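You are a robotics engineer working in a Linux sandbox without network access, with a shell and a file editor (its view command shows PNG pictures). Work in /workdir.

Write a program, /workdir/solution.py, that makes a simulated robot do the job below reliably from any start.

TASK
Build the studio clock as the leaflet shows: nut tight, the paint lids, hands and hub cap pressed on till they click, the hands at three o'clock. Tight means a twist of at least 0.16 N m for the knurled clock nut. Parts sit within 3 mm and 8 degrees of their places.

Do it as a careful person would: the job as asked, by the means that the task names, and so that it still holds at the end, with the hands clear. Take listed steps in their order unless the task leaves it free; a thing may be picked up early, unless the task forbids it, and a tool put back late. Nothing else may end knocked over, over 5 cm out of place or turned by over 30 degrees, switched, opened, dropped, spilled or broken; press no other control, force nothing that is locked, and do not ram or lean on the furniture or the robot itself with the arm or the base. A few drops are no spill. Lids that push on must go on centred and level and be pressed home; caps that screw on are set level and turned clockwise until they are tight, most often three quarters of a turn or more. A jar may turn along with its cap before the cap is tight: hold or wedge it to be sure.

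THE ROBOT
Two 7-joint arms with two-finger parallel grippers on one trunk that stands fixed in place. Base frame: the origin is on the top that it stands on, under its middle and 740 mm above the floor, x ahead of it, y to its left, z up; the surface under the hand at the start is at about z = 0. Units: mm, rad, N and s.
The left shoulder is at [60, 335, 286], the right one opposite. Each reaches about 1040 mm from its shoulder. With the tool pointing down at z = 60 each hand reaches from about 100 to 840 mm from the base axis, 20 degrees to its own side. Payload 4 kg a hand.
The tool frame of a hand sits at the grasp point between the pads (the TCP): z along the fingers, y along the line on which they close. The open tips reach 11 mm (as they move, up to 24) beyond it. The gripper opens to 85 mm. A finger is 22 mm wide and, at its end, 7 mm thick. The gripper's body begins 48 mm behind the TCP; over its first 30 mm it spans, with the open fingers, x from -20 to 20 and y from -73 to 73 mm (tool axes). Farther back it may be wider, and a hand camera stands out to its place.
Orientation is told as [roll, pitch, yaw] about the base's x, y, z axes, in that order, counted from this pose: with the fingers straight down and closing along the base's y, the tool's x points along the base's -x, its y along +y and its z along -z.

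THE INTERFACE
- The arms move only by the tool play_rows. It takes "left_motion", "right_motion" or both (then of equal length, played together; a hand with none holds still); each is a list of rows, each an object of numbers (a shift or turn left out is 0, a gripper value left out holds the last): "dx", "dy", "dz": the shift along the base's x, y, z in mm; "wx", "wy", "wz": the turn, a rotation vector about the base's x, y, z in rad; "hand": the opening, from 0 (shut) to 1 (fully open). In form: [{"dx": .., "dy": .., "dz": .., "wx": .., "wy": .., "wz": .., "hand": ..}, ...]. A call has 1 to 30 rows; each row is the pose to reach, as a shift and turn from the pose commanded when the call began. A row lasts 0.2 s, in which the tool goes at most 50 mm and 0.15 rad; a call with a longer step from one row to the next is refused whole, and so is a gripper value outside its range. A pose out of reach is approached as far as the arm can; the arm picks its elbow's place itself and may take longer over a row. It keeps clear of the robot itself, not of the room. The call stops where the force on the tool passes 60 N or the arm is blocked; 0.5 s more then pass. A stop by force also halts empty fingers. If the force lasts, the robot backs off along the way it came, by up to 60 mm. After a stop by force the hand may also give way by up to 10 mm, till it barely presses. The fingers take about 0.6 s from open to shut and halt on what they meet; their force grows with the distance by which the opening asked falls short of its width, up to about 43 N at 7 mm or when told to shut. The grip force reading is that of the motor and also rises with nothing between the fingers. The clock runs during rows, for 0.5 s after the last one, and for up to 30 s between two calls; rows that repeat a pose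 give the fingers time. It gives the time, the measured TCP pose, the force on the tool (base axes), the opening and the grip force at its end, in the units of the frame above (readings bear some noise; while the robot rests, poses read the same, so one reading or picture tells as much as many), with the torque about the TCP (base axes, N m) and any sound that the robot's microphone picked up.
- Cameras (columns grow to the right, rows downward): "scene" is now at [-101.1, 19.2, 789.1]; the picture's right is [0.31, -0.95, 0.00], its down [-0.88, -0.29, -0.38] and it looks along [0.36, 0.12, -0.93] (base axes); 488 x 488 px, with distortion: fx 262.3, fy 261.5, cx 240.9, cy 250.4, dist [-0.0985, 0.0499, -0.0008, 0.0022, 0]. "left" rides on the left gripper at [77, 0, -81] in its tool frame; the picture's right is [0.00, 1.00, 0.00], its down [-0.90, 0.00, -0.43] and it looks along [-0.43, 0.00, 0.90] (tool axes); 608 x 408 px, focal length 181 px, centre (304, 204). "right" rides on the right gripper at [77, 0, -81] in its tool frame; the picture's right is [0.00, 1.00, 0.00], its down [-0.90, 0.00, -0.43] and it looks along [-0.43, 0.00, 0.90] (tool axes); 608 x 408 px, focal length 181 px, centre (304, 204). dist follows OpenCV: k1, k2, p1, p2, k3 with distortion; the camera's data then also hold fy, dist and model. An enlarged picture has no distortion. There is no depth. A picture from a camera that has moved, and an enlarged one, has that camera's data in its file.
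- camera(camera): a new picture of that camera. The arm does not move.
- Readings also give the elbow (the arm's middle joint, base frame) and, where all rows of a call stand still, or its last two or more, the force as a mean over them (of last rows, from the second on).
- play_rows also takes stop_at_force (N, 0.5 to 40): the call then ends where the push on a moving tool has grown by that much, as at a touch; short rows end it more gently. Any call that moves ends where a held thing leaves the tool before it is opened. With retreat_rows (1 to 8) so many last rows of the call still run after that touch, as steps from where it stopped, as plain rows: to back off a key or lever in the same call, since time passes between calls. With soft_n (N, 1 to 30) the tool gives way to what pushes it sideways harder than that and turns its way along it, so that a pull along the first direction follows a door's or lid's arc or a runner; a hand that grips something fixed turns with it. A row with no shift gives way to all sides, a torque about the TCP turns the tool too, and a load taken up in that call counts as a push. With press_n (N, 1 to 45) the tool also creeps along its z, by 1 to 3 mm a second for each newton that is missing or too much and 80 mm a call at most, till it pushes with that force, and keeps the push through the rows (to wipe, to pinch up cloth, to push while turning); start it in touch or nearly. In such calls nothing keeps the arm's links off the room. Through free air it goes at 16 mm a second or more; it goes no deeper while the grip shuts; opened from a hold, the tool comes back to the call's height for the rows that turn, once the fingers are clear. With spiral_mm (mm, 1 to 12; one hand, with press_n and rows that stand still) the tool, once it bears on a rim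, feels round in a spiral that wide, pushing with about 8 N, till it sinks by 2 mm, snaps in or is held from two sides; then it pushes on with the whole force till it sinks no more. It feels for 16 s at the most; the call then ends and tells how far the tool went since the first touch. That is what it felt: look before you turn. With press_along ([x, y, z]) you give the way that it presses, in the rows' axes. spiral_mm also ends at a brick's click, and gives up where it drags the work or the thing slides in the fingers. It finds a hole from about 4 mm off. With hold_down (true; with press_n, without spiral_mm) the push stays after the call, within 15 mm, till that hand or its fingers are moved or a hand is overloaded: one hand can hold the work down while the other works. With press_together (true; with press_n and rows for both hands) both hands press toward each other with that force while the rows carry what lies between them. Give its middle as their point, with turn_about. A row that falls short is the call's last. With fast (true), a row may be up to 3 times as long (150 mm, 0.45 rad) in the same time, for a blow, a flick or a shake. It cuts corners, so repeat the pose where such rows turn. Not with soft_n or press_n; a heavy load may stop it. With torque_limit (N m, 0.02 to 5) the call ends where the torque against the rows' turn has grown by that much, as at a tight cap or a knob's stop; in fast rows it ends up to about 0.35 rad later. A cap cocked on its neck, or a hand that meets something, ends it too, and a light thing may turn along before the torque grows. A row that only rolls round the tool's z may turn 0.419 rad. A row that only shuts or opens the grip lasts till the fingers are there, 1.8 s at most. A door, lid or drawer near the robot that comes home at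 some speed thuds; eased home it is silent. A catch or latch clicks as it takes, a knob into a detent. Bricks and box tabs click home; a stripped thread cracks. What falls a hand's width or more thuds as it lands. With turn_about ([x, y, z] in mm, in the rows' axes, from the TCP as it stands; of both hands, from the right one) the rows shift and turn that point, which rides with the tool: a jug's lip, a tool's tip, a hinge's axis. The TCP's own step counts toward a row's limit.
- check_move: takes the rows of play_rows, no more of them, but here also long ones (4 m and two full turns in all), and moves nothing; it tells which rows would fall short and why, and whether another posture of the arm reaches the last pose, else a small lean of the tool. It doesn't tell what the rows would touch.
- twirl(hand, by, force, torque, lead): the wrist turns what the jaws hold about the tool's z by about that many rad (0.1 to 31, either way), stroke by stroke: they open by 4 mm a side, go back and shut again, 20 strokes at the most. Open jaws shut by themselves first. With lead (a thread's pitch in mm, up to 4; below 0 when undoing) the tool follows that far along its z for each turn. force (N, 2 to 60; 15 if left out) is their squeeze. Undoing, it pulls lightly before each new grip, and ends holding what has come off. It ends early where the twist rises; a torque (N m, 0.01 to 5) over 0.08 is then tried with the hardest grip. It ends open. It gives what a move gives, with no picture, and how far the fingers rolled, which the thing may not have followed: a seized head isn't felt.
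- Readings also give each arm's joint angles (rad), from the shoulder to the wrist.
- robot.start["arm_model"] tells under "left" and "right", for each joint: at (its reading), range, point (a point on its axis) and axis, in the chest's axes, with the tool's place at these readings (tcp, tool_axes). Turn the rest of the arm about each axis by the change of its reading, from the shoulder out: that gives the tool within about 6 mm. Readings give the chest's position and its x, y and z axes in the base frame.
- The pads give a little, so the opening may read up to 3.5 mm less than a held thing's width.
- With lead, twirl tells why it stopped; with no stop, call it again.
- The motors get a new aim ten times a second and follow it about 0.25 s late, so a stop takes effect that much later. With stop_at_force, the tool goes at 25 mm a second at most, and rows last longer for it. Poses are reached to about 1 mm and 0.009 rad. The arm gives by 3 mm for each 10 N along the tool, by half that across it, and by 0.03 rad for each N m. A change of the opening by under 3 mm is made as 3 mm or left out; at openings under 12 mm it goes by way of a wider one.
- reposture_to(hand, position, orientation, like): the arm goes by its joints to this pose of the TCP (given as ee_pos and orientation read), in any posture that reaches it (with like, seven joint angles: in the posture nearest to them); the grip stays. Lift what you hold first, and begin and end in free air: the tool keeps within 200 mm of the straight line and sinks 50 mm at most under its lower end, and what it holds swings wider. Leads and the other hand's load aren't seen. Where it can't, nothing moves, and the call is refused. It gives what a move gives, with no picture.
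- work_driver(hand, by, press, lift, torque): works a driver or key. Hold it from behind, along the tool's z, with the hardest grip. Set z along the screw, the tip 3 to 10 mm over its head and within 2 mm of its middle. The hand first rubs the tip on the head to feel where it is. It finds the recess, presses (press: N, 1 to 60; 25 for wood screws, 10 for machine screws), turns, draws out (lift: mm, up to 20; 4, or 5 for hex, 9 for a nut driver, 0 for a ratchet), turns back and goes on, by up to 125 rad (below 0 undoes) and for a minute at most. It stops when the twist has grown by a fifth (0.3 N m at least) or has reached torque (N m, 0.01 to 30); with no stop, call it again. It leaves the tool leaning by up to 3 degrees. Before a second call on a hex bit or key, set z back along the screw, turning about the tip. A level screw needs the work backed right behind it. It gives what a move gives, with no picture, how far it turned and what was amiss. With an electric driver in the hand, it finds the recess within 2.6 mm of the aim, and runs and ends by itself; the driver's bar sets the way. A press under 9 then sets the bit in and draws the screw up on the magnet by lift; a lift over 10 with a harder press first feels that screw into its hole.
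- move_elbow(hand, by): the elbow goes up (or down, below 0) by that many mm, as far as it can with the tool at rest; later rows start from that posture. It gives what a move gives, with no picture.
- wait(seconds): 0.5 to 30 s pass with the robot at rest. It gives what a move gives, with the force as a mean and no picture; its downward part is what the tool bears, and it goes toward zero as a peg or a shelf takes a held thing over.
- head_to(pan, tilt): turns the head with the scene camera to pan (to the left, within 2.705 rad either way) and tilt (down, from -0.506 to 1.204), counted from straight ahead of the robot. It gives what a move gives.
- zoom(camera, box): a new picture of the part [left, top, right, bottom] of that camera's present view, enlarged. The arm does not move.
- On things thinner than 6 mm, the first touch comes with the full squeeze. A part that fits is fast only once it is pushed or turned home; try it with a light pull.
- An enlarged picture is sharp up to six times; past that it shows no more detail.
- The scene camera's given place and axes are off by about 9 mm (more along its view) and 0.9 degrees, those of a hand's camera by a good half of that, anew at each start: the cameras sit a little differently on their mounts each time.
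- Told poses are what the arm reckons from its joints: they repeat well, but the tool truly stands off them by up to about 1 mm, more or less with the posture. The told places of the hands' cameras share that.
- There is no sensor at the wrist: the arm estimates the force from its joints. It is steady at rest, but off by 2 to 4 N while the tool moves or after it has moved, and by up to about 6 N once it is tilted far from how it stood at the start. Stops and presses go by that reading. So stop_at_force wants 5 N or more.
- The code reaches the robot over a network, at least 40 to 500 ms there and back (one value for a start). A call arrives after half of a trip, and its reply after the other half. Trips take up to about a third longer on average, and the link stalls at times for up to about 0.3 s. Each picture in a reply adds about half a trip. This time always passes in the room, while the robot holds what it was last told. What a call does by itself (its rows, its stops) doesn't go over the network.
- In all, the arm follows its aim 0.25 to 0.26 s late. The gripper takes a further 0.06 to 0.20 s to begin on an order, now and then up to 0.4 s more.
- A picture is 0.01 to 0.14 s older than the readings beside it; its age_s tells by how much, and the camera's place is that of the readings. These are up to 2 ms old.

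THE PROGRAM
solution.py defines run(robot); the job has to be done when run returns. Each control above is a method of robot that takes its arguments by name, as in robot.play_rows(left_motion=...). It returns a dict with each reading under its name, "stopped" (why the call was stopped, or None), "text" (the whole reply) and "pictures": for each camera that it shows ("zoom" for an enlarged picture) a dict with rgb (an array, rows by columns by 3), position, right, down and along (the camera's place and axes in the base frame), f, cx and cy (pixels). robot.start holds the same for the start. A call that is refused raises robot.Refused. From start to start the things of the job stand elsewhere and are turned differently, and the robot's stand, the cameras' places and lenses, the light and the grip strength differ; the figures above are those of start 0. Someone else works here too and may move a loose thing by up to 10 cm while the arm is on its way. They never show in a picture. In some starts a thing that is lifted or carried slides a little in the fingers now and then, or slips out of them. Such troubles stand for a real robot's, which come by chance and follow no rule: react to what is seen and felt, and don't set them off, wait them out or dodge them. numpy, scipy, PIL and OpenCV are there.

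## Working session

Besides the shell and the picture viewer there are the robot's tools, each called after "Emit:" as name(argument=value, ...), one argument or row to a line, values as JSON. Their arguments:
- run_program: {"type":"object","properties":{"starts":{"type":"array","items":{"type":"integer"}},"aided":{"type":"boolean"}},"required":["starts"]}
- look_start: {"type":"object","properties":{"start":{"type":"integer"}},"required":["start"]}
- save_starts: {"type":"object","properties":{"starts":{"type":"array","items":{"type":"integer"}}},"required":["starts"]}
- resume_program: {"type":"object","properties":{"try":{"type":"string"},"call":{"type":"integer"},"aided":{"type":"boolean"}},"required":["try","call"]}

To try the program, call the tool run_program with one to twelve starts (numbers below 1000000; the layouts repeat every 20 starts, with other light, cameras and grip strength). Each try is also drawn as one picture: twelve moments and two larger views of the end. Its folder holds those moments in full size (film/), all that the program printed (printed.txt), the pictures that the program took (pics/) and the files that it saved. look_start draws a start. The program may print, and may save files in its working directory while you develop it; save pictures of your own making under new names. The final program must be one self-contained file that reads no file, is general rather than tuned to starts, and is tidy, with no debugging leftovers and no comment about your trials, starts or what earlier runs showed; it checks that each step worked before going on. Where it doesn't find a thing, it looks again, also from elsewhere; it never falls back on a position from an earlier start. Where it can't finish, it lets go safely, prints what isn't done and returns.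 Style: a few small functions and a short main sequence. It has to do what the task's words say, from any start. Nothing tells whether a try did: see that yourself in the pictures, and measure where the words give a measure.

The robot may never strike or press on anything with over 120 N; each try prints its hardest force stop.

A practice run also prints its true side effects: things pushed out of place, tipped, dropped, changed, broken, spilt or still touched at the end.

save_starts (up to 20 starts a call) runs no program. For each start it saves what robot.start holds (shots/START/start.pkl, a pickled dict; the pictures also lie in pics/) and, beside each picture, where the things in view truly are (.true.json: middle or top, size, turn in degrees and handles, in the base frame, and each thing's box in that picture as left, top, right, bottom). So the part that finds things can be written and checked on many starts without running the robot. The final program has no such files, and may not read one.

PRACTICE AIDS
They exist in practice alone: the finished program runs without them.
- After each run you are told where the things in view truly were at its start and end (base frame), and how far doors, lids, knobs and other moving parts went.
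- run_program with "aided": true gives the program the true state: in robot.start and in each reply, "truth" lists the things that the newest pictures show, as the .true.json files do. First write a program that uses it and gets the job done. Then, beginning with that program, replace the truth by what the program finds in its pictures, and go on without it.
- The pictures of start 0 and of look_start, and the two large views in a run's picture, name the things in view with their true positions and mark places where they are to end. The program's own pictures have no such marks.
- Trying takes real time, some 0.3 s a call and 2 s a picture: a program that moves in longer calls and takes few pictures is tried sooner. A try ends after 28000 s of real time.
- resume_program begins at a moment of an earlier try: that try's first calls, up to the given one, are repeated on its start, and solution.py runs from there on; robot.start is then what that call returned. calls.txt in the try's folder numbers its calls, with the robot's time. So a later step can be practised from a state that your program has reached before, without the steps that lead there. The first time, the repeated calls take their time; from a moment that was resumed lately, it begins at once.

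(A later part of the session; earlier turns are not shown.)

```bash
cd /workdir && sed -n 1290,1660p solution.py
```

```text
def stance_over(bench, part):
    """The arm, and its stance in the air, with which to work on a part that is at its seat."""
    def cost(arm, stance):
        change = 0.3 * abs(stance[3] - arm.stance[3]) if arm is bench.arm else 1
        return awkwardness(bench, arm, stance) + part.fuss * abs(stance[4]) + change

    seat = bench.seat(part)
    yaws = heading(seat) + np.array(part.grips) if part.keyed else bench.arm.stance[3] + angles(24)
    options = [(arm, arm.stance_for(tool(stance_on(seat, yaw, tilt))))
               for arm in bench.arms for yaw in yaws for tilt in (TILTS[:1] if part is nut else TILTS)]
    return min(options, key=lambda option: cost(*option))


def spare_place(bench, near, room):
    """A place on the table with this much room around it that both arms reach with ease."""
    spots = box(np.arange(130, 460, 15), np.arange(-300, 301, 15), [0])
    costs = 3 * outside(bench.room(spots), room, np.inf) + length(spots[:, :2] - xy(near)) / 10
    for arm in bench.arms:
        costs += outside(length(spots[:, :2] - arm.shoulder), 270, 660)
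    return pose(*spots[costs.argmin()])


def relays(bench, part, arms):
    """Ways to take a part to a spare place, with the cost of fitting it from there."""
    if part in (gasket, washer, palette):
        return []
    seen = bench.seen[part]
    spare = spare_place(bench, seen.frame, part.shape.size + 35)
    stops = [Sighting(1, spare @ pose(yaw=yaw), seen.view) for yaw in angles(4 if part.keyed else 1)]
    onward = [plan.cost for stop in stops
              for plan in plans(bench, bench.arms, part, stop, bench.seat(part), not part.keyed, part.fuss)]
    found = plans(bench, arms, part, seen, spare, True, 1)
    if part is movement:
        found += [replace(plan, cost=plan.cost + 2, handle=stem) for plan in plans(bench, arms, stem, seen, spare, True, 1)]
    return [replace(plan, cost=plan.cost + min(onward, default=99) + 1, final=False) for plan in found]


def first_in_reach(bench, options):
    for plan in sorted(options, key=lambda plan: plan.cost)[:16]:
        arm = bench.use(plan.arm).limber()
        if arm.reaches(plan.pick, plan.put) or arm.start_afresh().reaches(plan.pick, plan.put):
            return plan
    return None


def choose(bench, part, arms):
    """The best plan that one of these arms can carry out, by way of a spare place if that is easier."""
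    direct = plans(bench, arms, part, bench.seen[part], bench.seat(part), not part.keyed, part.fuss)
    easy = [plan for plan in direct if plan.cost < 2.5][:6]
    plan = first_in_reach(bench, easy) or first_in_reach(bench, direct[len(easy):][:10] + relays(bench, part, arms))
    if plan is None:
        raise Trouble(f"no arm reaches the {part.name}")
    return plan


def tipped_picks(bench, part, frame):
    """Ways to grip a part that leans or lies, as (cost, arm, stance, turn about the closing line toward upright)."""
    axis, found = frame[:3, 2], []
    yaws = heading(frame) + np.array(part.grips) if part.keyed else np.arctan2(axis[1], axis[0]) + angles(4)
    for arm, yaw, tilt, aside in itertools.product(bench.arms, yaws, np.linspace(-1, 1, 11), (0, 5, -5)):
        point = apply(frame, part.middle) + aside * np.r_[direction(yaw), 0]
        pick = stance_through(arm, point, max(part.shape.foot(frame), 0) + 0.6, yaw, tilt)
        skew = abs(axis[:2] @ direction(yaw + PI / 2))
        turn = np.clip(np.arctan2(axis[:2] @ direction(yaw), axis[2]), -1.4, 1.4)
        x, _, z = apply(np.linalg.inv(tool(pick)) @ frame, part.shape.centre)
        cost = (pick_cost(bench, arm, part, bench.seen[part], pick) + 0.6 * outside(x, -6, 6) + 0.6 * outside(z, 0, 22)
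                + 0.5 * abs(tilt) + 1.5 * lean(frame) + abs(aside) / 20)
        found.append((cost + 30 * skew + 5 * outside(tilt - turn, -0.55, 1.0) - 1.5 * abs(turn), arm, pick, turn))
        found.append((cost + 6 * skew * (1 - skew) + 3, arm, pick, 0))
    return sorted(found, key=lambda option: option[0])


def choose_righting(bench, part, frame):
    """The best plan for taking a part that leans or lies to a spare place, turning it toward upright on the way."""
    spare, options = spare_place(bench, frame, 85), []
    for cost, arm, pick, turn in tipped_picks(bench, part, frame)[:12]:
        hold, puts = np.linalg.inv(tool(pick)) @ frame, []
        for yaw in angles(12):
            goal = part.shape.resting(tool(stance_at((0, 0), 0, yaw, pick[4] - turn)) @ hold, xy(spare), 0)
            put = arm.stance_for(goal @ np.linalg.inv(hold))
            body = apply(tool(put), BODY)
            cramped = outside(bench.room(body), 15, np.inf) @ (body[:, 2] < 55) / 30
            effort = awkwardness(bench, arm, put) + cramped + 0.1 * abs(put[3] - pick[3])
            puts.append(Plan(cost + effort, arm, pick, put, final=False))
        options += sorted(puts, key=lambda plan: plan.cost)[:3]
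    plan = first_in_reach(bench, options)
    if plan is None:
        raise Trouble(f"no arm can stand the {part.name} up")
    return plan


def cramping(bench, frames):
    """For each of these poses of the clock, how short of room the palette would be."""
    board = np.vstack([circle(113, 0, count=24), box((-110, -135, -160, -185), (-75, -45, -15, 15, 45, 70, 90), [0])])
    return np.maximum(0, 14 - bench.room(np.array([apply(frame, board) for frame in frames]), clock=False)).sum(1) / 10


def best_shift(bench, spot):
    """A short shift of the clock that takes it away from a spot and into nothing else."""
    shifts = np.c_[25 * direction(angles(12)), np.zeros(12)]
    costs = cramping(bench, [pose(*shift) @ bench.clock for shift in shifts]) - bench.gap((*spot, 0) - shifts) / 2
    return shifts[costs.argmin()]


def best_clock_pose(bench):
    """A pose for the back, near its present one, that leaves room for the palette and is well in reach."""
    shifts = np.vstack([[0, 0], 20 * direction(angles(8)), 40 * direction(angles(12))])
    frames = np.array([pose(*xy(bench.clock) + shift, 0, heading(bench.clock) + turn)
                       for shift in shifts for turn in angles(36)])
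    source = bench.seen[palette].frame
    lifter = bench.nearest_arm(source)

    def strains(frame):
        return np.array([lifter.strain(pick_stance(lifter, palette, frame, grip, 0)) for grip in palette.grips])

    def cost(frame):
        reach = min(outside(length(xy(frame) - arm.shoulder), 245, 690) for arm in bench.arms)
        changed = length(xy(frame) - xy(bench.clock)) / 40 + 0.3 * abs(wrap(heading(frame) - heading(bench.clock)))
        return reach / 8 + changed + min(lifting + strains(frame)) + 0.3 * abs(wrap(heading(frame) - heading(source)))

    lifting = strains(source) + overhang(np.array(palette.grips))
    cramped = cramping(bench, frames)
    return frames[min(np.flatnonzero(cramped < cramped.min() + 4), key=lambda index: cramped[index] + cost(frames[index]))]


# ---------------------------------------------------------------- taking and bringing

def refind(bench, arm, part):
    """Looks for a part near where it was last seen."""
    last = bench.seen[part].frame
    for radius in (part.shape.size + 60, 400):
        view = bench.masked(arm.look(last[:3, 3], radius))
        found = likeliest(sightings(view, part, last[2, 3], last), last)
        if found and found.score > 0.4 and length(xy(found.frame) - xy(last)) < 135:
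            grounds = bench.grounds(part, found.frame)
            found.frame = at_level(view, found.frame, np.clip(found.frame[2, 3], min(grounds), max(grounds)))
            if not part.keyed:
                found.frame = pose(*found.frame[:3, 3], heading(last))
            bench.seen[part] = found
            return True
    return False


def measure(bench, arm, part):
    """The pose of a part under the hand, from the sighting from above and a close picture."""
    seen = bench.seen[part]
    views = [seen.view, arm.look(apply(seen.frame, (0, 0, 6)), part.shape.size + 8)]
    close, share = locate(views[1], part.shape, seen.frame, 6, 0.04 * part.keyed, rise=4)
    z, grounds = crossing(views, [seen.frame[:3, 3], close[:3, 3]])[2], bench.grounds(part, seen.frame)
    share -= wrong_end(views[1], part, close)
    if part.leans and share - stray(z, grounds) < 0.65:
        frame, score = tumbled(views, part, seen.frame, grounds)
        lead = 0.2 if part in lids and not bench.wary else -0.1
        if score > max(0.4, share + lead) and lean(frame) > 0.7 * part.leans[0]:
            return frame
    if share < (0.25 if part in lids else 0.4):
        if bench.wary:
            bench.doubt(part)
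        raise Trouble(f"the {part.name} is not where it was")
    ground = min(grounds, key=lambda ground: abs(ground - z))
    return at_level(views[1], close, np.clip(z, ground - 1.3, ground + 1.3))


def look_down(bench, arm, part, plan):
    """Finds a part afresh from nearly straight above, or with all of the palette in view, and else from another side."""
    def cost(stance):
        halfway = (apply(tool(stance), LENS)[:2] + middle) / 2
        off_centre = spans[0] - length(stance[:2] - middle)
        return (awkwardness(bench, arm, stance) + 0.4 * abs(stance[3] - plan.pick[3]) + off_centre / 50
                + max(0, 20 - from_posts(halfway)) / 5)

    middle, spans = xy(bench.seen[part].frame), (20, 0) if part is palette else (80, 50, 20)
    yaws = plan.pick[3] + wrap(angles(12))
    stances = sorted((stance_at(middle + span * direction(yaw), CARRY, yaw) for yaw in yaws for span in spans), key=cost)
    for _ in range(2):
        arm.travel(next(filter(arm.reaches, stances), stances[0]), opening=85)
        if refind(bench, arm, part):
            return True
        stances = [stance for stance in stances if length(apply(tool(stance), LENS) - apply(arm.now, LENS)) > 45]
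    return False


def approach(bench, part):
    """Finds the part afresh from above with the arm that is to take it; gives that arm's plan."""
    plan = choose(bench, part, bench.arms)
    for looks in range(4):
        arm = bench.make_ready(plan.arm)
        if part is palette:
            bench.sight_shaft(arm)
        before = bench.seen[part].frame
        if not look_down(bench, arm, part, plan):
            bench.doubt(part)
            raise Trouble(f"the {part.name} is not where it was")
        stayed = length(xy(bench.seen[part].frame) - xy(before)) < 20
        plan = choose(bench, part, [arm] if stayed and looks else bench.arms)
        if stayed and plan.arm is arm:
            return plan
    raise Trouble(f"the {part.name} does not stay in its place")


def close_on(bench, arm, part, pick, frame):
    """Lowers the open fingers around a part that lies in this pose, and grips it till the opening is steady."""
    bench.misses.append(pick)
    if arm.lower(pick) > (5 if lean(frame) > 0.1 else 1.5):
        raise Trouble(f"the fingers found no room beside the {part.name}")
    for _ in range(6):
        before = arm.opening
        arm.grip(part.squeeze)
        if holds(arm, part, 2.5) and abs(arm.opening - before) < 0.5:
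            break
    else:
        raise Trouble(f"the {part.name} is not between the fingers")
    bench.misses.pop()
    arm.load, arm.source = np.linalg.inv(arm.now) @ frame, pick
    arm.load[1, 3] -= apply(arm.load, part.shape.centre)[1]


def take_tipped(bench, part, frame):
    """Grips a part that leans or lies; gives the plan for setting it down more upright."""
    plan = choose_righting(bench, part, frame)
    plan.arm.travel(at_height(plan.pick, CARRY), opening=part.gape + 5)
    close_on(bench, plan.arm, part, plan.pick, frame)
    return plan


def take(bench, part, plan):
    """Measures a part from close by and grips it; gives the plan for carrying it."""
    arm, handle = plan.arm, plan.handle or part
    arm.travel(at_height(plan.pick, CARRY), opening=handle.gape + 5 * (part is not palette))
    if arm.lower(raised(plan.pick, 45 if part is movement else 32)) > 4:
        bench.doubt(part)
        raise Trouble(f"something is in the way above the {part.name}")
    frame = measure(bench, arm, part)
    if lean(frame) > 0.1:
        return take_tipped(bench, part, frame)
    bench.seen[part].frame = frame
    grip = min(grips(handle, frame), key=lambda grip: abs(wrap(heading(frame) + grip - plan.pick[3])))
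    pick = pick_stance(arm, handle, frame, grip, plan.pick[4])
    arm.go(at_height(pick, arm.stance[2]))
    close_on(bench, arm, handle, pick, frame)
    return plan


def holds(arm, part, slack=3.5):
    return abs(arm.opening - part.width) < slack


def check_hold(arm, part):
    """The pose of a held part in the tool's frame, as the camera shows it."""
    expected, shape = arm.now @ arm.load, squeezed_gasket(arm.opening) if part is gasket else part.shape
    view = arm.look(apply(expected, (0, 0, 6)), shape.size + 8)
    loose = {"rise": 3, "tip": 0.05} if part is palette else {}
    frame, share = locate(view, shape, expected, 3, 0.15 * part.keyed, **loose)
    slid, slid_share = locate_held(view, shape, expected, arm.now, 0.25 * (part in (movement, palette)))
    sunk, tipped = expected[2, 3] - slid[2, 3], lean(np.linalg.inv(expected) @ slid)
    if sunk > 1.7 and slid_share > share - 0.1 or tipped > 0.06 and slid_share > share + 0.1:
        frame, share = slid, slid_share
    if share < 0.3 or not holds(arm, part):
        raise Trouble(f"the {part.name} has slipped in the fingers")
    return np.linalg.inv(arm.now) @ frame


def still_holds(arm, part):
    """The soft gasket does not show in the fingers' opening, so it is looked for."""
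    held = arm.now @ arm.load
    return fit(arm.look(held[:3, 3], 30), part.marks[:1], held) > 0.4 if part is gasket else holds(arm, part)


def hover(bench, arm, part):
    """Brings a held part above its seat; gives the stance that would seat it."""
    for _ in range(4):
        _, put = best_put(bench, arm, part, arm.load, bench.seat(part), not part.keyed)
        arm.travel(raised(put, 76 - part.seat[2, 3] - min(part.tip, 0)))
        arm.load = check_hold(arm, part)
        held = arm.now @ arm.load
        if part is not palette:
            bench.sight_clock(arm, [apply(held, points) for points in part.shape.solids or [part.shape.points]])
        seat = bench.seat(part)
        shift = seat[:3, 3] - held[:3, 3]
        turn = wrap(heading(seat) - heading(held)) * part.keyed
        if length(shift[:2]) < 6 and abs(turn) < 0.2 and lean(held) < 0.04:
            return stance_of(pose(*seat[:3, 3], turn) @ pose(*-held[:3, 3]) @ arm.now, arm.stance[3])
    raise Trouble(f"the {part.name} does not stay over its seat")


def set_down(bench, arm, part, put):
    """Stands a held part on the ground below a stance; gives the pose in which it was let go."""
    put = at_height(put, max(put[2], -1))
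    arm.travel(raised(put, 15))
    arm.lower(put, 7)
    frame = arm.now @ arm.load
    spot = apply(frame, part.shape.centre)
    ground = min(bench.grounds(part, frame), key=lambda ground: abs(ground - part.shape.foot(frame)))
    bench.seen[part].frame = pose(*spot[:2], ground, heading(frame))
    let_go(arm, part)
    return frame


def turn_over(bench, arm, part):
    """Sets down a held part that is upside down, and turns it onto its side and then onto its foot."""
    _, put = best_put(bench, arm, part, arm.load, spare_place(bench, arm.now, 85), True)
    frame = set_down(bench, arm, part, put) @ pose(*2 * part.shape.centre, roll=PI)
    for _ in range(2):
        plan = take_tipped(bench, part, frame)
        frame = set_down(bench, plan.arm, part, raised(plan.put, -1))


def retrieve_palette(bench):
    """Takes the palette from wherever it has fallen back to where it lay."""
    def stance(frame, grip, short=0.0):
        return arm.stance_for(frame @ pose(z=short, yaw=grip) @ tool(stance_at(palette.middle, palette.tip, 0)))

    def cost(grip):
        pick, put = stance(frame, grip), stance(bench.stand, grip)
        return pick_cost(bench, arm, palette, None, pick) + awkwardness(bench, arm, put) + overhang(grip)

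    near = xy((bench.seen.get(palette) or bench.search_for(palette)).frame)
    arm = bench.use(bench.nearest_arm(bench.stand)).limber()
    arm.go(at_height(arm.stance, ALOFT), opening=85)
    arm.travel(stance_at(arm.within(near, 290, 690), ALOFT, arm.stance[3]))
    frame, share = fallen_palette(arm.look(), near)
    if share < 0.6:
        bench.doubt(palette)
        raise Trouble("the palette is not where it fell")
    grip = min(palette.grips, key=cost)
    arm.travel(at_height(stance(frame, grip, 32), ALOFT), opening=palette.gape)
    arm.lower(stance(frame, grip, 32))
    frame, _ = locate(arm.look(frame[:3, 3], 100), PALETTE, frame, 6, 0.04, rise=4, tip=0.03)
    arm.go(stance(frame, grip, 16), dwell=3)
    close_on(bench, arm, palette, stance(frame, grip), frame)
    arm.go(at_height(arm.stance, ALOFT))
    set_down(bench, arm, palette, stance(bench.stand, grip))
    bench.stand = None
    bench.find_clock()


def let_go(arm, part):
    arm.load = None
    arm.grip(part.gape)
    arm.go(at_height(arm.stance, CARRY))


def insert(arm, part, put, short, clear=lambda: True):
    """Lowers a held part to so far short of its seat; where it bears on a rim, it is lifted and tried a little aside.

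    Gives the stance that seats it."""
    for offset in np.vstack([[0, 0], 0.9 * direction(angles(5) * 2), 1.7 * direction(angles(7) * 3)]):
        aim = stance_at(put[:2] + offset, *put[2:])
        arm.go(at_height(aim, arm.stance[2]), dwell=3)
        if arm.lower(raised(aim, short)) < 1.8 and clear():
            return aim
        arm.go(at_height(aim, arm.height() + 5))
    raise Trouble(f"the {part.name} does not go in")


def offset(bench, arm, part):
    """How far a part is shifted and turned from its place, as the empty hand's camera shows it."""
    if part is palette:
        arm.go(stance_at(xy(bench.clock), CARRY, *arm.stance[3:]))
    bench.sight_clock(arm)
    seat = bench.seat(part)
    view = bench.masked(arm.look(apply(seat, (0, 0, 6)), part.shape.size + 8), bench.built[STEPS.index(part) + 1:])
    frame, share = locate(view, SUNK_MOVEMENT if part is movement else part.shape, seat, 5, 0.3 * part.keyed)
    return length(xy(frame) - xy(seat)) if share > 0.25 else np.inf, wrap(heading(frame) - heading(seat)) * part.keyed


def sits(bench, arm, part):
    shift, turn = offset(bench, arm, part)
    return shift < (2.6 if part in (movement, *hands, cap) else 1.6) and abs(turn) < (0.125 if part in hands else 0.09)
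```

```bash
cd /workdir && sed -n 1660,2010p solution.py
```

```text
    return shift < (2.6 if part in (movement, *hands, cap) else 1.6) and abs(turn) < (0.125 if part in hands else 0.09)


# ---------------------------------------------------------------- fitting the parts

def place_movement(bench, arm, part, put):
    arm.lower(insert(arm, part, put, 7), 6)


def place_gasket(bench, arm, part, put):
    """The gasket is tight on the thread; it is started in the grip."""
    insert(arm, part, put, 25)
    arm.press(14, rows=5)
    arm.ease()


def place_palette(bench, arm, part, put):
    """The palette hides the clock and tips in the fingers where it bears on something, so it is watched on the way down."""
    def level():
        return lean(np.linalg.inv(arm.load) @ check_hold(arm, part)) < 0.016

    for short in (39, 17, 4):
        put = insert(arm, part, put, short, level)
    arm.lower(put, 6)


def place_washer(bench, arm, part, put):
    """The finger tips reach below the washer, so it slides the last bit by itself."""
    insert(arm, part, put, 4.5)


def place_nut(bench, arm, part, put):
    """Sets the nut on the thread and gives it a first turn; upside down, it slides over the thread instead."""
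    insert(arm, part, put, 7)
    arm.press(6, rows=4)
    if arm.height() < put[2] + 2.5:
        turn_over(bench, arm, part)
        raise Trouble("the nut does not take on the thread")
    bench.wound = 0.0
    wind(bench, arm, PI)


def place_snap(bench, arm, part, put):
    """Lids and cap are first pressed in the grip; a hand only lightly, for its hub turns when the pads slide on it."""
    insert(arm, part, put, 2)
    for force in [7] if part in hands else [17, 25]:
        if not arm.clicked:
            arm.press(force)
    arm.ease()


def come_over(bench, part, opening):
    """Holds the empty hand above a part that is at its seat."""
    arm, stance = stance_over(bench, part)
    bench.use(arm).limber()
    arm.travel(stance, opening=part.gape)
    bench.sight_clock(arm)
    arm.go(stance_on(bench.seat(part), *stance[3:5]), opening=opening, dwell=4)
    return arm


def tamp(bench, part, top, opening, home):
    """Presses on a part's top with the finger tips till it is home, ever harder while it does not give way."""
    arm = come_over(bench, part, opening)
    above, force = arm.stance, 22
    arm.lower(at_height(above, top))
    for _ in range(6):
        before = arm.height()
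        arm.press(force, rows=10)
        if done := home(arm):
            break
        force = min(force + 8 * (arm.height() > before - 5), 45)
    arm.ease()
    arm.grip(opening + 12)
    arm.go(above)
    arm.grip(40)
    if not done:
        raise Trouble(f"the {part.name} does not go home")


def push_gasket(bench, part):
    tamp(bench, part, 33, 14, lambda arm: arm.height() < 23.5)


def push_washer(bench, part):
    """The washer may hang cocked on the thread."""
    if not sits(bench, bench.arm, part):
        tamp(bench, part, 33, 14, lambda arm: arm.height() < 33.5)


def clicked(bench):
    return any(arm.clicked for arm in bench.arms)


def push_snap(bench, part):
    if not clicked(bench):
        top = bench.seat(part)[2, 3] + (25 if part in lids else 14)
        tamp(bench, part, top, {hour_hand: 9.5, minute_hand: 8}.get(part, 0), lambda arm: arm.clicked)


def coax(bench, part, shift=(0, 0, 0), turn=0.0):
    """Grips a part that is on the shaft, and shifts or turns it with whatever it is fast to."""
    arm = come_over(bench, part, part.gape)
    pick = stance_through(arm, apply(bench.seat(part), part.middle), part.seat[2, 3] + 2.5, *arm.stance[3:5])
    pick[3] -= turn
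    arm.go(at_height(pick, arm.stance[2]))
    if arm.lower(pick) < 1.5:
        arm.grip(0)
        arm.move(pick + (*shift, turn, 0, 0), step=4, dwell=3, stop_at_force=20)
    let_go(arm, part)


def make_room(bench, part):
    """Slides the clock away from a part that lies too close to it for the fingers."""
    topmost = [other for other in (nut, *hands) if other in bench.built][-1]
    shift = best_shift(bench, xy(bench.seen[part].frame))
    coax(bench, topmost, shift)
    bench.clock = pose(*shift) @ bench.clock
    bench.find_clock()


def set_hand(bench, part):
    """Sets a hand right by its hub while it still turns on the shaft, and then presses it home."""
    for _ in range(3):
        shift, turn = offset(bench, bench.arm, part)
        if clicked(bench) or abs(turn) < 0.04 or shift > 2:
            break
        coax(bench, part, turn=-turn)
    push_snap(bench, part)


def stroke_end(arm):
    """The yaw at which a clockwise stroke of the wrist ends."""
    return min(arm.yaw(arm.stance, roll) for roll in (0.45, 0.45 + 1.5 * PI))


def wind(bench, arm, angle, **options):
    """Turns the gripped nut clockwise by this angle, or as far as the wrist goes."""
    before = arm.stance[3]
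    arm.roll_to(max(before - angle, min(stroke_end(arm), before)), dwell=2, **options)
    bench.wound += before - arm.stance[3]


def wind_home(bench, arm):
    """Turns the nut in small steps through the rest of a stroke; tells whether it got tight.

    The torque's reading is rough. Surer signs are that the whole clock turns along or that the fingers ride up on the nut's
    corners; either takes 0.2 N m. The last steps are made while pressing the clock down, which gives some margin."""
    narrowest = arm.opening
    bench.sight_clock(arm, turn=0.25)
    while arm.stance[3] > stroke_end(arm) + 0.5:
        before, narrowest = heading(bench.clock), min(narrowest, arm.opening)
        wind(bench, arm, 0.2)
        bench.sight_clock(arm, turn=0.2)
        if wrap(before - heading(bench.clock)) > 0.07 or arm.opening > narrowest + 0.9:
            for _ in range(2):
                wind(bench, arm, 0.17, press_n=6)
                bench.sight_clock(arm, turn=0.2)
            arm.ease()
            return True
    return False


def tighten(bench, part):
    """Turns the nut down stroke by stroke: briskly along the free thread, then with care till it is tight."""
    arm = come_over(bench, part, part.gape)
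    middle = arm.stance[:2]
    while bench.wound < WHOLE_THREAD:
        arm.roll_to(stroke_end(arm) + 1.5 * PI)
        if arm.lower(stance_at(middle, 34, arm.stance[3])) > 2:
            raise Trouble("the fingers found no room beside the nut")
        arm.grip(0)
        if not holds(arm, part):
            raise Trouble("the nut is not between the fingers")
        if bench.wound < FREE_THREAD:
            wind(bench, arm, FREE_THREAD - bench.wound, torque_limit=0.55)
        if wind_home(bench, arm):
            let_go(arm, part)
            bench.find_clock()
            return come_over(bench, part, part.gape)
        arm.grip(part.gape)
    raise Trouble("the nut does not tighten")


def plan_turn(bench, goal):
    """The easiest way for an arm to take the back by its movement toward a goal."""
    turn = np.clip(wrap(heading(goal) - heading(bench.clock)), -1.7, 1.7)
    change = pose(*xy(goal), 0, heading(bench.clock) + turn) @ np.linalg.inv(bench.clock)
    options = []
    for arm, grip, tilt in itertools.product(bench.arms, movement.grips, TILTS):
        pick = pick_stance(arm, movement, bench.seat(movement), grip, tilt)
        put = stance_of(change @ tool(pick), pick[3])
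        options.append(Plan(arm.strain(pick) + arm.strain(put) + 5 * abs(tilt) + arm.parked / 2, arm, pick, put))
    return min(options, key=lambda plan: plan.cost)


def face_clock(bench):
    """Turns the back by its movement so that the palette will have room."""
    goal = best_clock_pose(bench)
    for _ in range(4):
        if abs(wrap(heading(goal) - heading(bench.clock))) < 0.1 and length(xy(goal) - xy(bench.clock)) < 8:
            return
        plan, before = plan_turn(bench, goal), bench.clock
        arm = bench.use(plan.arm).limber()
        arm.travel(at_height(plan.pick, 70), opening=movement.gape)
        bench.sight_clock(arm)
        if length(xy(bench.clock) - xy(before)) > 10:
            goal = best_clock_pose(bench)
            continue
        pick = stance_of(bench.clock @ np.linalg.inv(before) @ tool(plan.pick), plan.pick[3])
        arm.go(at_height(pick, 70))
        if arm.lower(raised(pick, 1)) < 2:
            arm.grip(0)
            held = np.linalg.inv(arm.now) @ bench.clock
            arm.move(at_height(plan.put, arm.stance[2]), step=10, dwell=2)
            bench.clock = pose(*xy(arm.now @ held), 0, heading(arm.now @ held))
        let_go(arm, movement)
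        bench.sight_clock(arm)


PLACE = {movement: place_movement, gasket: place_gasket, palette: place_palette, washer: place_washer, nut: place_nut}
SECURE = {gasket: push_gasket, washer: push_washer, nut: tighten, hour_hand: set_hand, minute_hand: set_hand,
          **dict.fromkeys([*lids, cap], push_snap)}


# ---------------------------------------------------------------- the job

def bring(bench, part):
    """Takes a part to its seat, or to a spare place from which it is easier to fit."""
    if part is palette:
        face_clock(bench)
    plan = approach(bench, part)
    if nut in bench.built and hemmed_in(bench, part, plan.pick):
        make_room(bench, part)
        return
    plan = take(bench, part, plan)
    arm = plan.arm
    if not plan.final:
        set_down(bench, arm, part, raised(plan.put, -1))
        return
    PLACE.get(part, place_snap)(bench, arm, part, hover(bench, arm, part))
    del bench.seen[part]
    bench.placed = part
    let_go(arm, part)


def look_for(bench, part):
    """Finds a part that was lost from sight, at its seat or on the table."""
    bench.find_clock()
    arm, stance = stance_over(bench, part)
    bench.use(arm).limber()
    arm.travel(at_height(stance, CARRY), opening=85)
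    if sits(bench, arm, part):
        bench.placed = part
    else:
        bench.search_for(part)


def attempt(bench, part):
    if bench.stand is not None:
        retrieve_palette(bench)
    if part not in bench.seen:
        look_for(bench, part)
    for _ in range(6):
        if bench.placed is not part:
            bring(bench, part)
    if bench.placed is part and part in SECURE:
        SECURE[part](bench, part)
    if bench.placed is not part or not sits(bench, bench.arm, part):
        raise Trouble(f"the {part.name} does not sit in its place")
    bench.built.append(part)


def recover(bench, part):
    """Empties the hand safely after a try that failed."""
    arm, bench.placed = bench.arm, None
    if arm.load is not None and still_holds(arm, part):
        set_down(bench, arm, part, arm.source)
        bench.find_clock()
        return
    if arm.load is not None:
        bench.lose(part, arm.now @ arm.load)
    if arm.stance[2] < 70:
        arm.grip(max(arm.opening + 4, part.gape) if arm.opening < 60 else arm.opening)
    arm.load = None
    arm.start_afresh()


def mount(bench, part, tries=9):
    """Fits one part; after a mishap it looks where the part has got to and tries again."""
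    for arm in bench.arms:
        arm.clicked = False
    for failures in range(tries):
        bench.wary = failures > 0
        try:
            attempt(bench, part)
            break
        except (Trouble, bench.robot.Refused):
            with suppress(Trouble, bench.robot.Refused):
                recover(bench, part)
            if failures + 1 == tries:
                raise
    if part in (movement, palette, lids[-1]):
        bench.sight_shaft(bench.arm)


def prepare(bench):
    """Finds the back, looks the table over and calibrates the hands' cameras, on the back where they reach it."""
    for arm in bench.arms:
        arm.go(at_height(arm.stance, 310))
    bench.find_back()
    for arm in bench.arms:
        if length(xy(bench.clock) - arm.shoulder) < 790:
            bench.calibrate(arm, back)
    bench.survey()
    for arm in bench.arms:
        with suppress(Trouble, bench.robot.Refused):
            bench.make_ready(arm)


def inspect(bench):
    """Looks the finished clock over; gives the parts that have left their places."""
    bench.arm.grip(85)
    return [part for part in (*hands, cap) if not sits(bench, bench.arm, part)]


def withdraw(bench):
    """Opens the hands and takes them clear of the work."""
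    for arm in sorted(bench.arms, key=lambda arm: arm is not bench.arm):
        with suppress(Trouble, bench.robot.Refused):
            if arm.load is not None:
                arm.lower(at_height(arm.stance, 0))
                arm.grip(min(arm.opening + 9, 85))
            arm.park()


def run(robot):
    bench = Bench(robot)
    try:
        prepare(bench)
        for part in STEPS:
            mount(bench, part)
        for part in inspect(bench):
            print(f"The {part.name} does not seem to be in its place.")
    except Exception as trouble:
        print(f"Stopped: {trouble}. Not fitted:", ", ".join(part.name for part in STEPS if part not in bench.built))
    withdraw(bench)
```

```bash
cd /workdir && cp solution.py tmp/clean_091.py && rm -rf tmp/src_091 && cp -r src tmp/src_091
```

```text
(no output)
```

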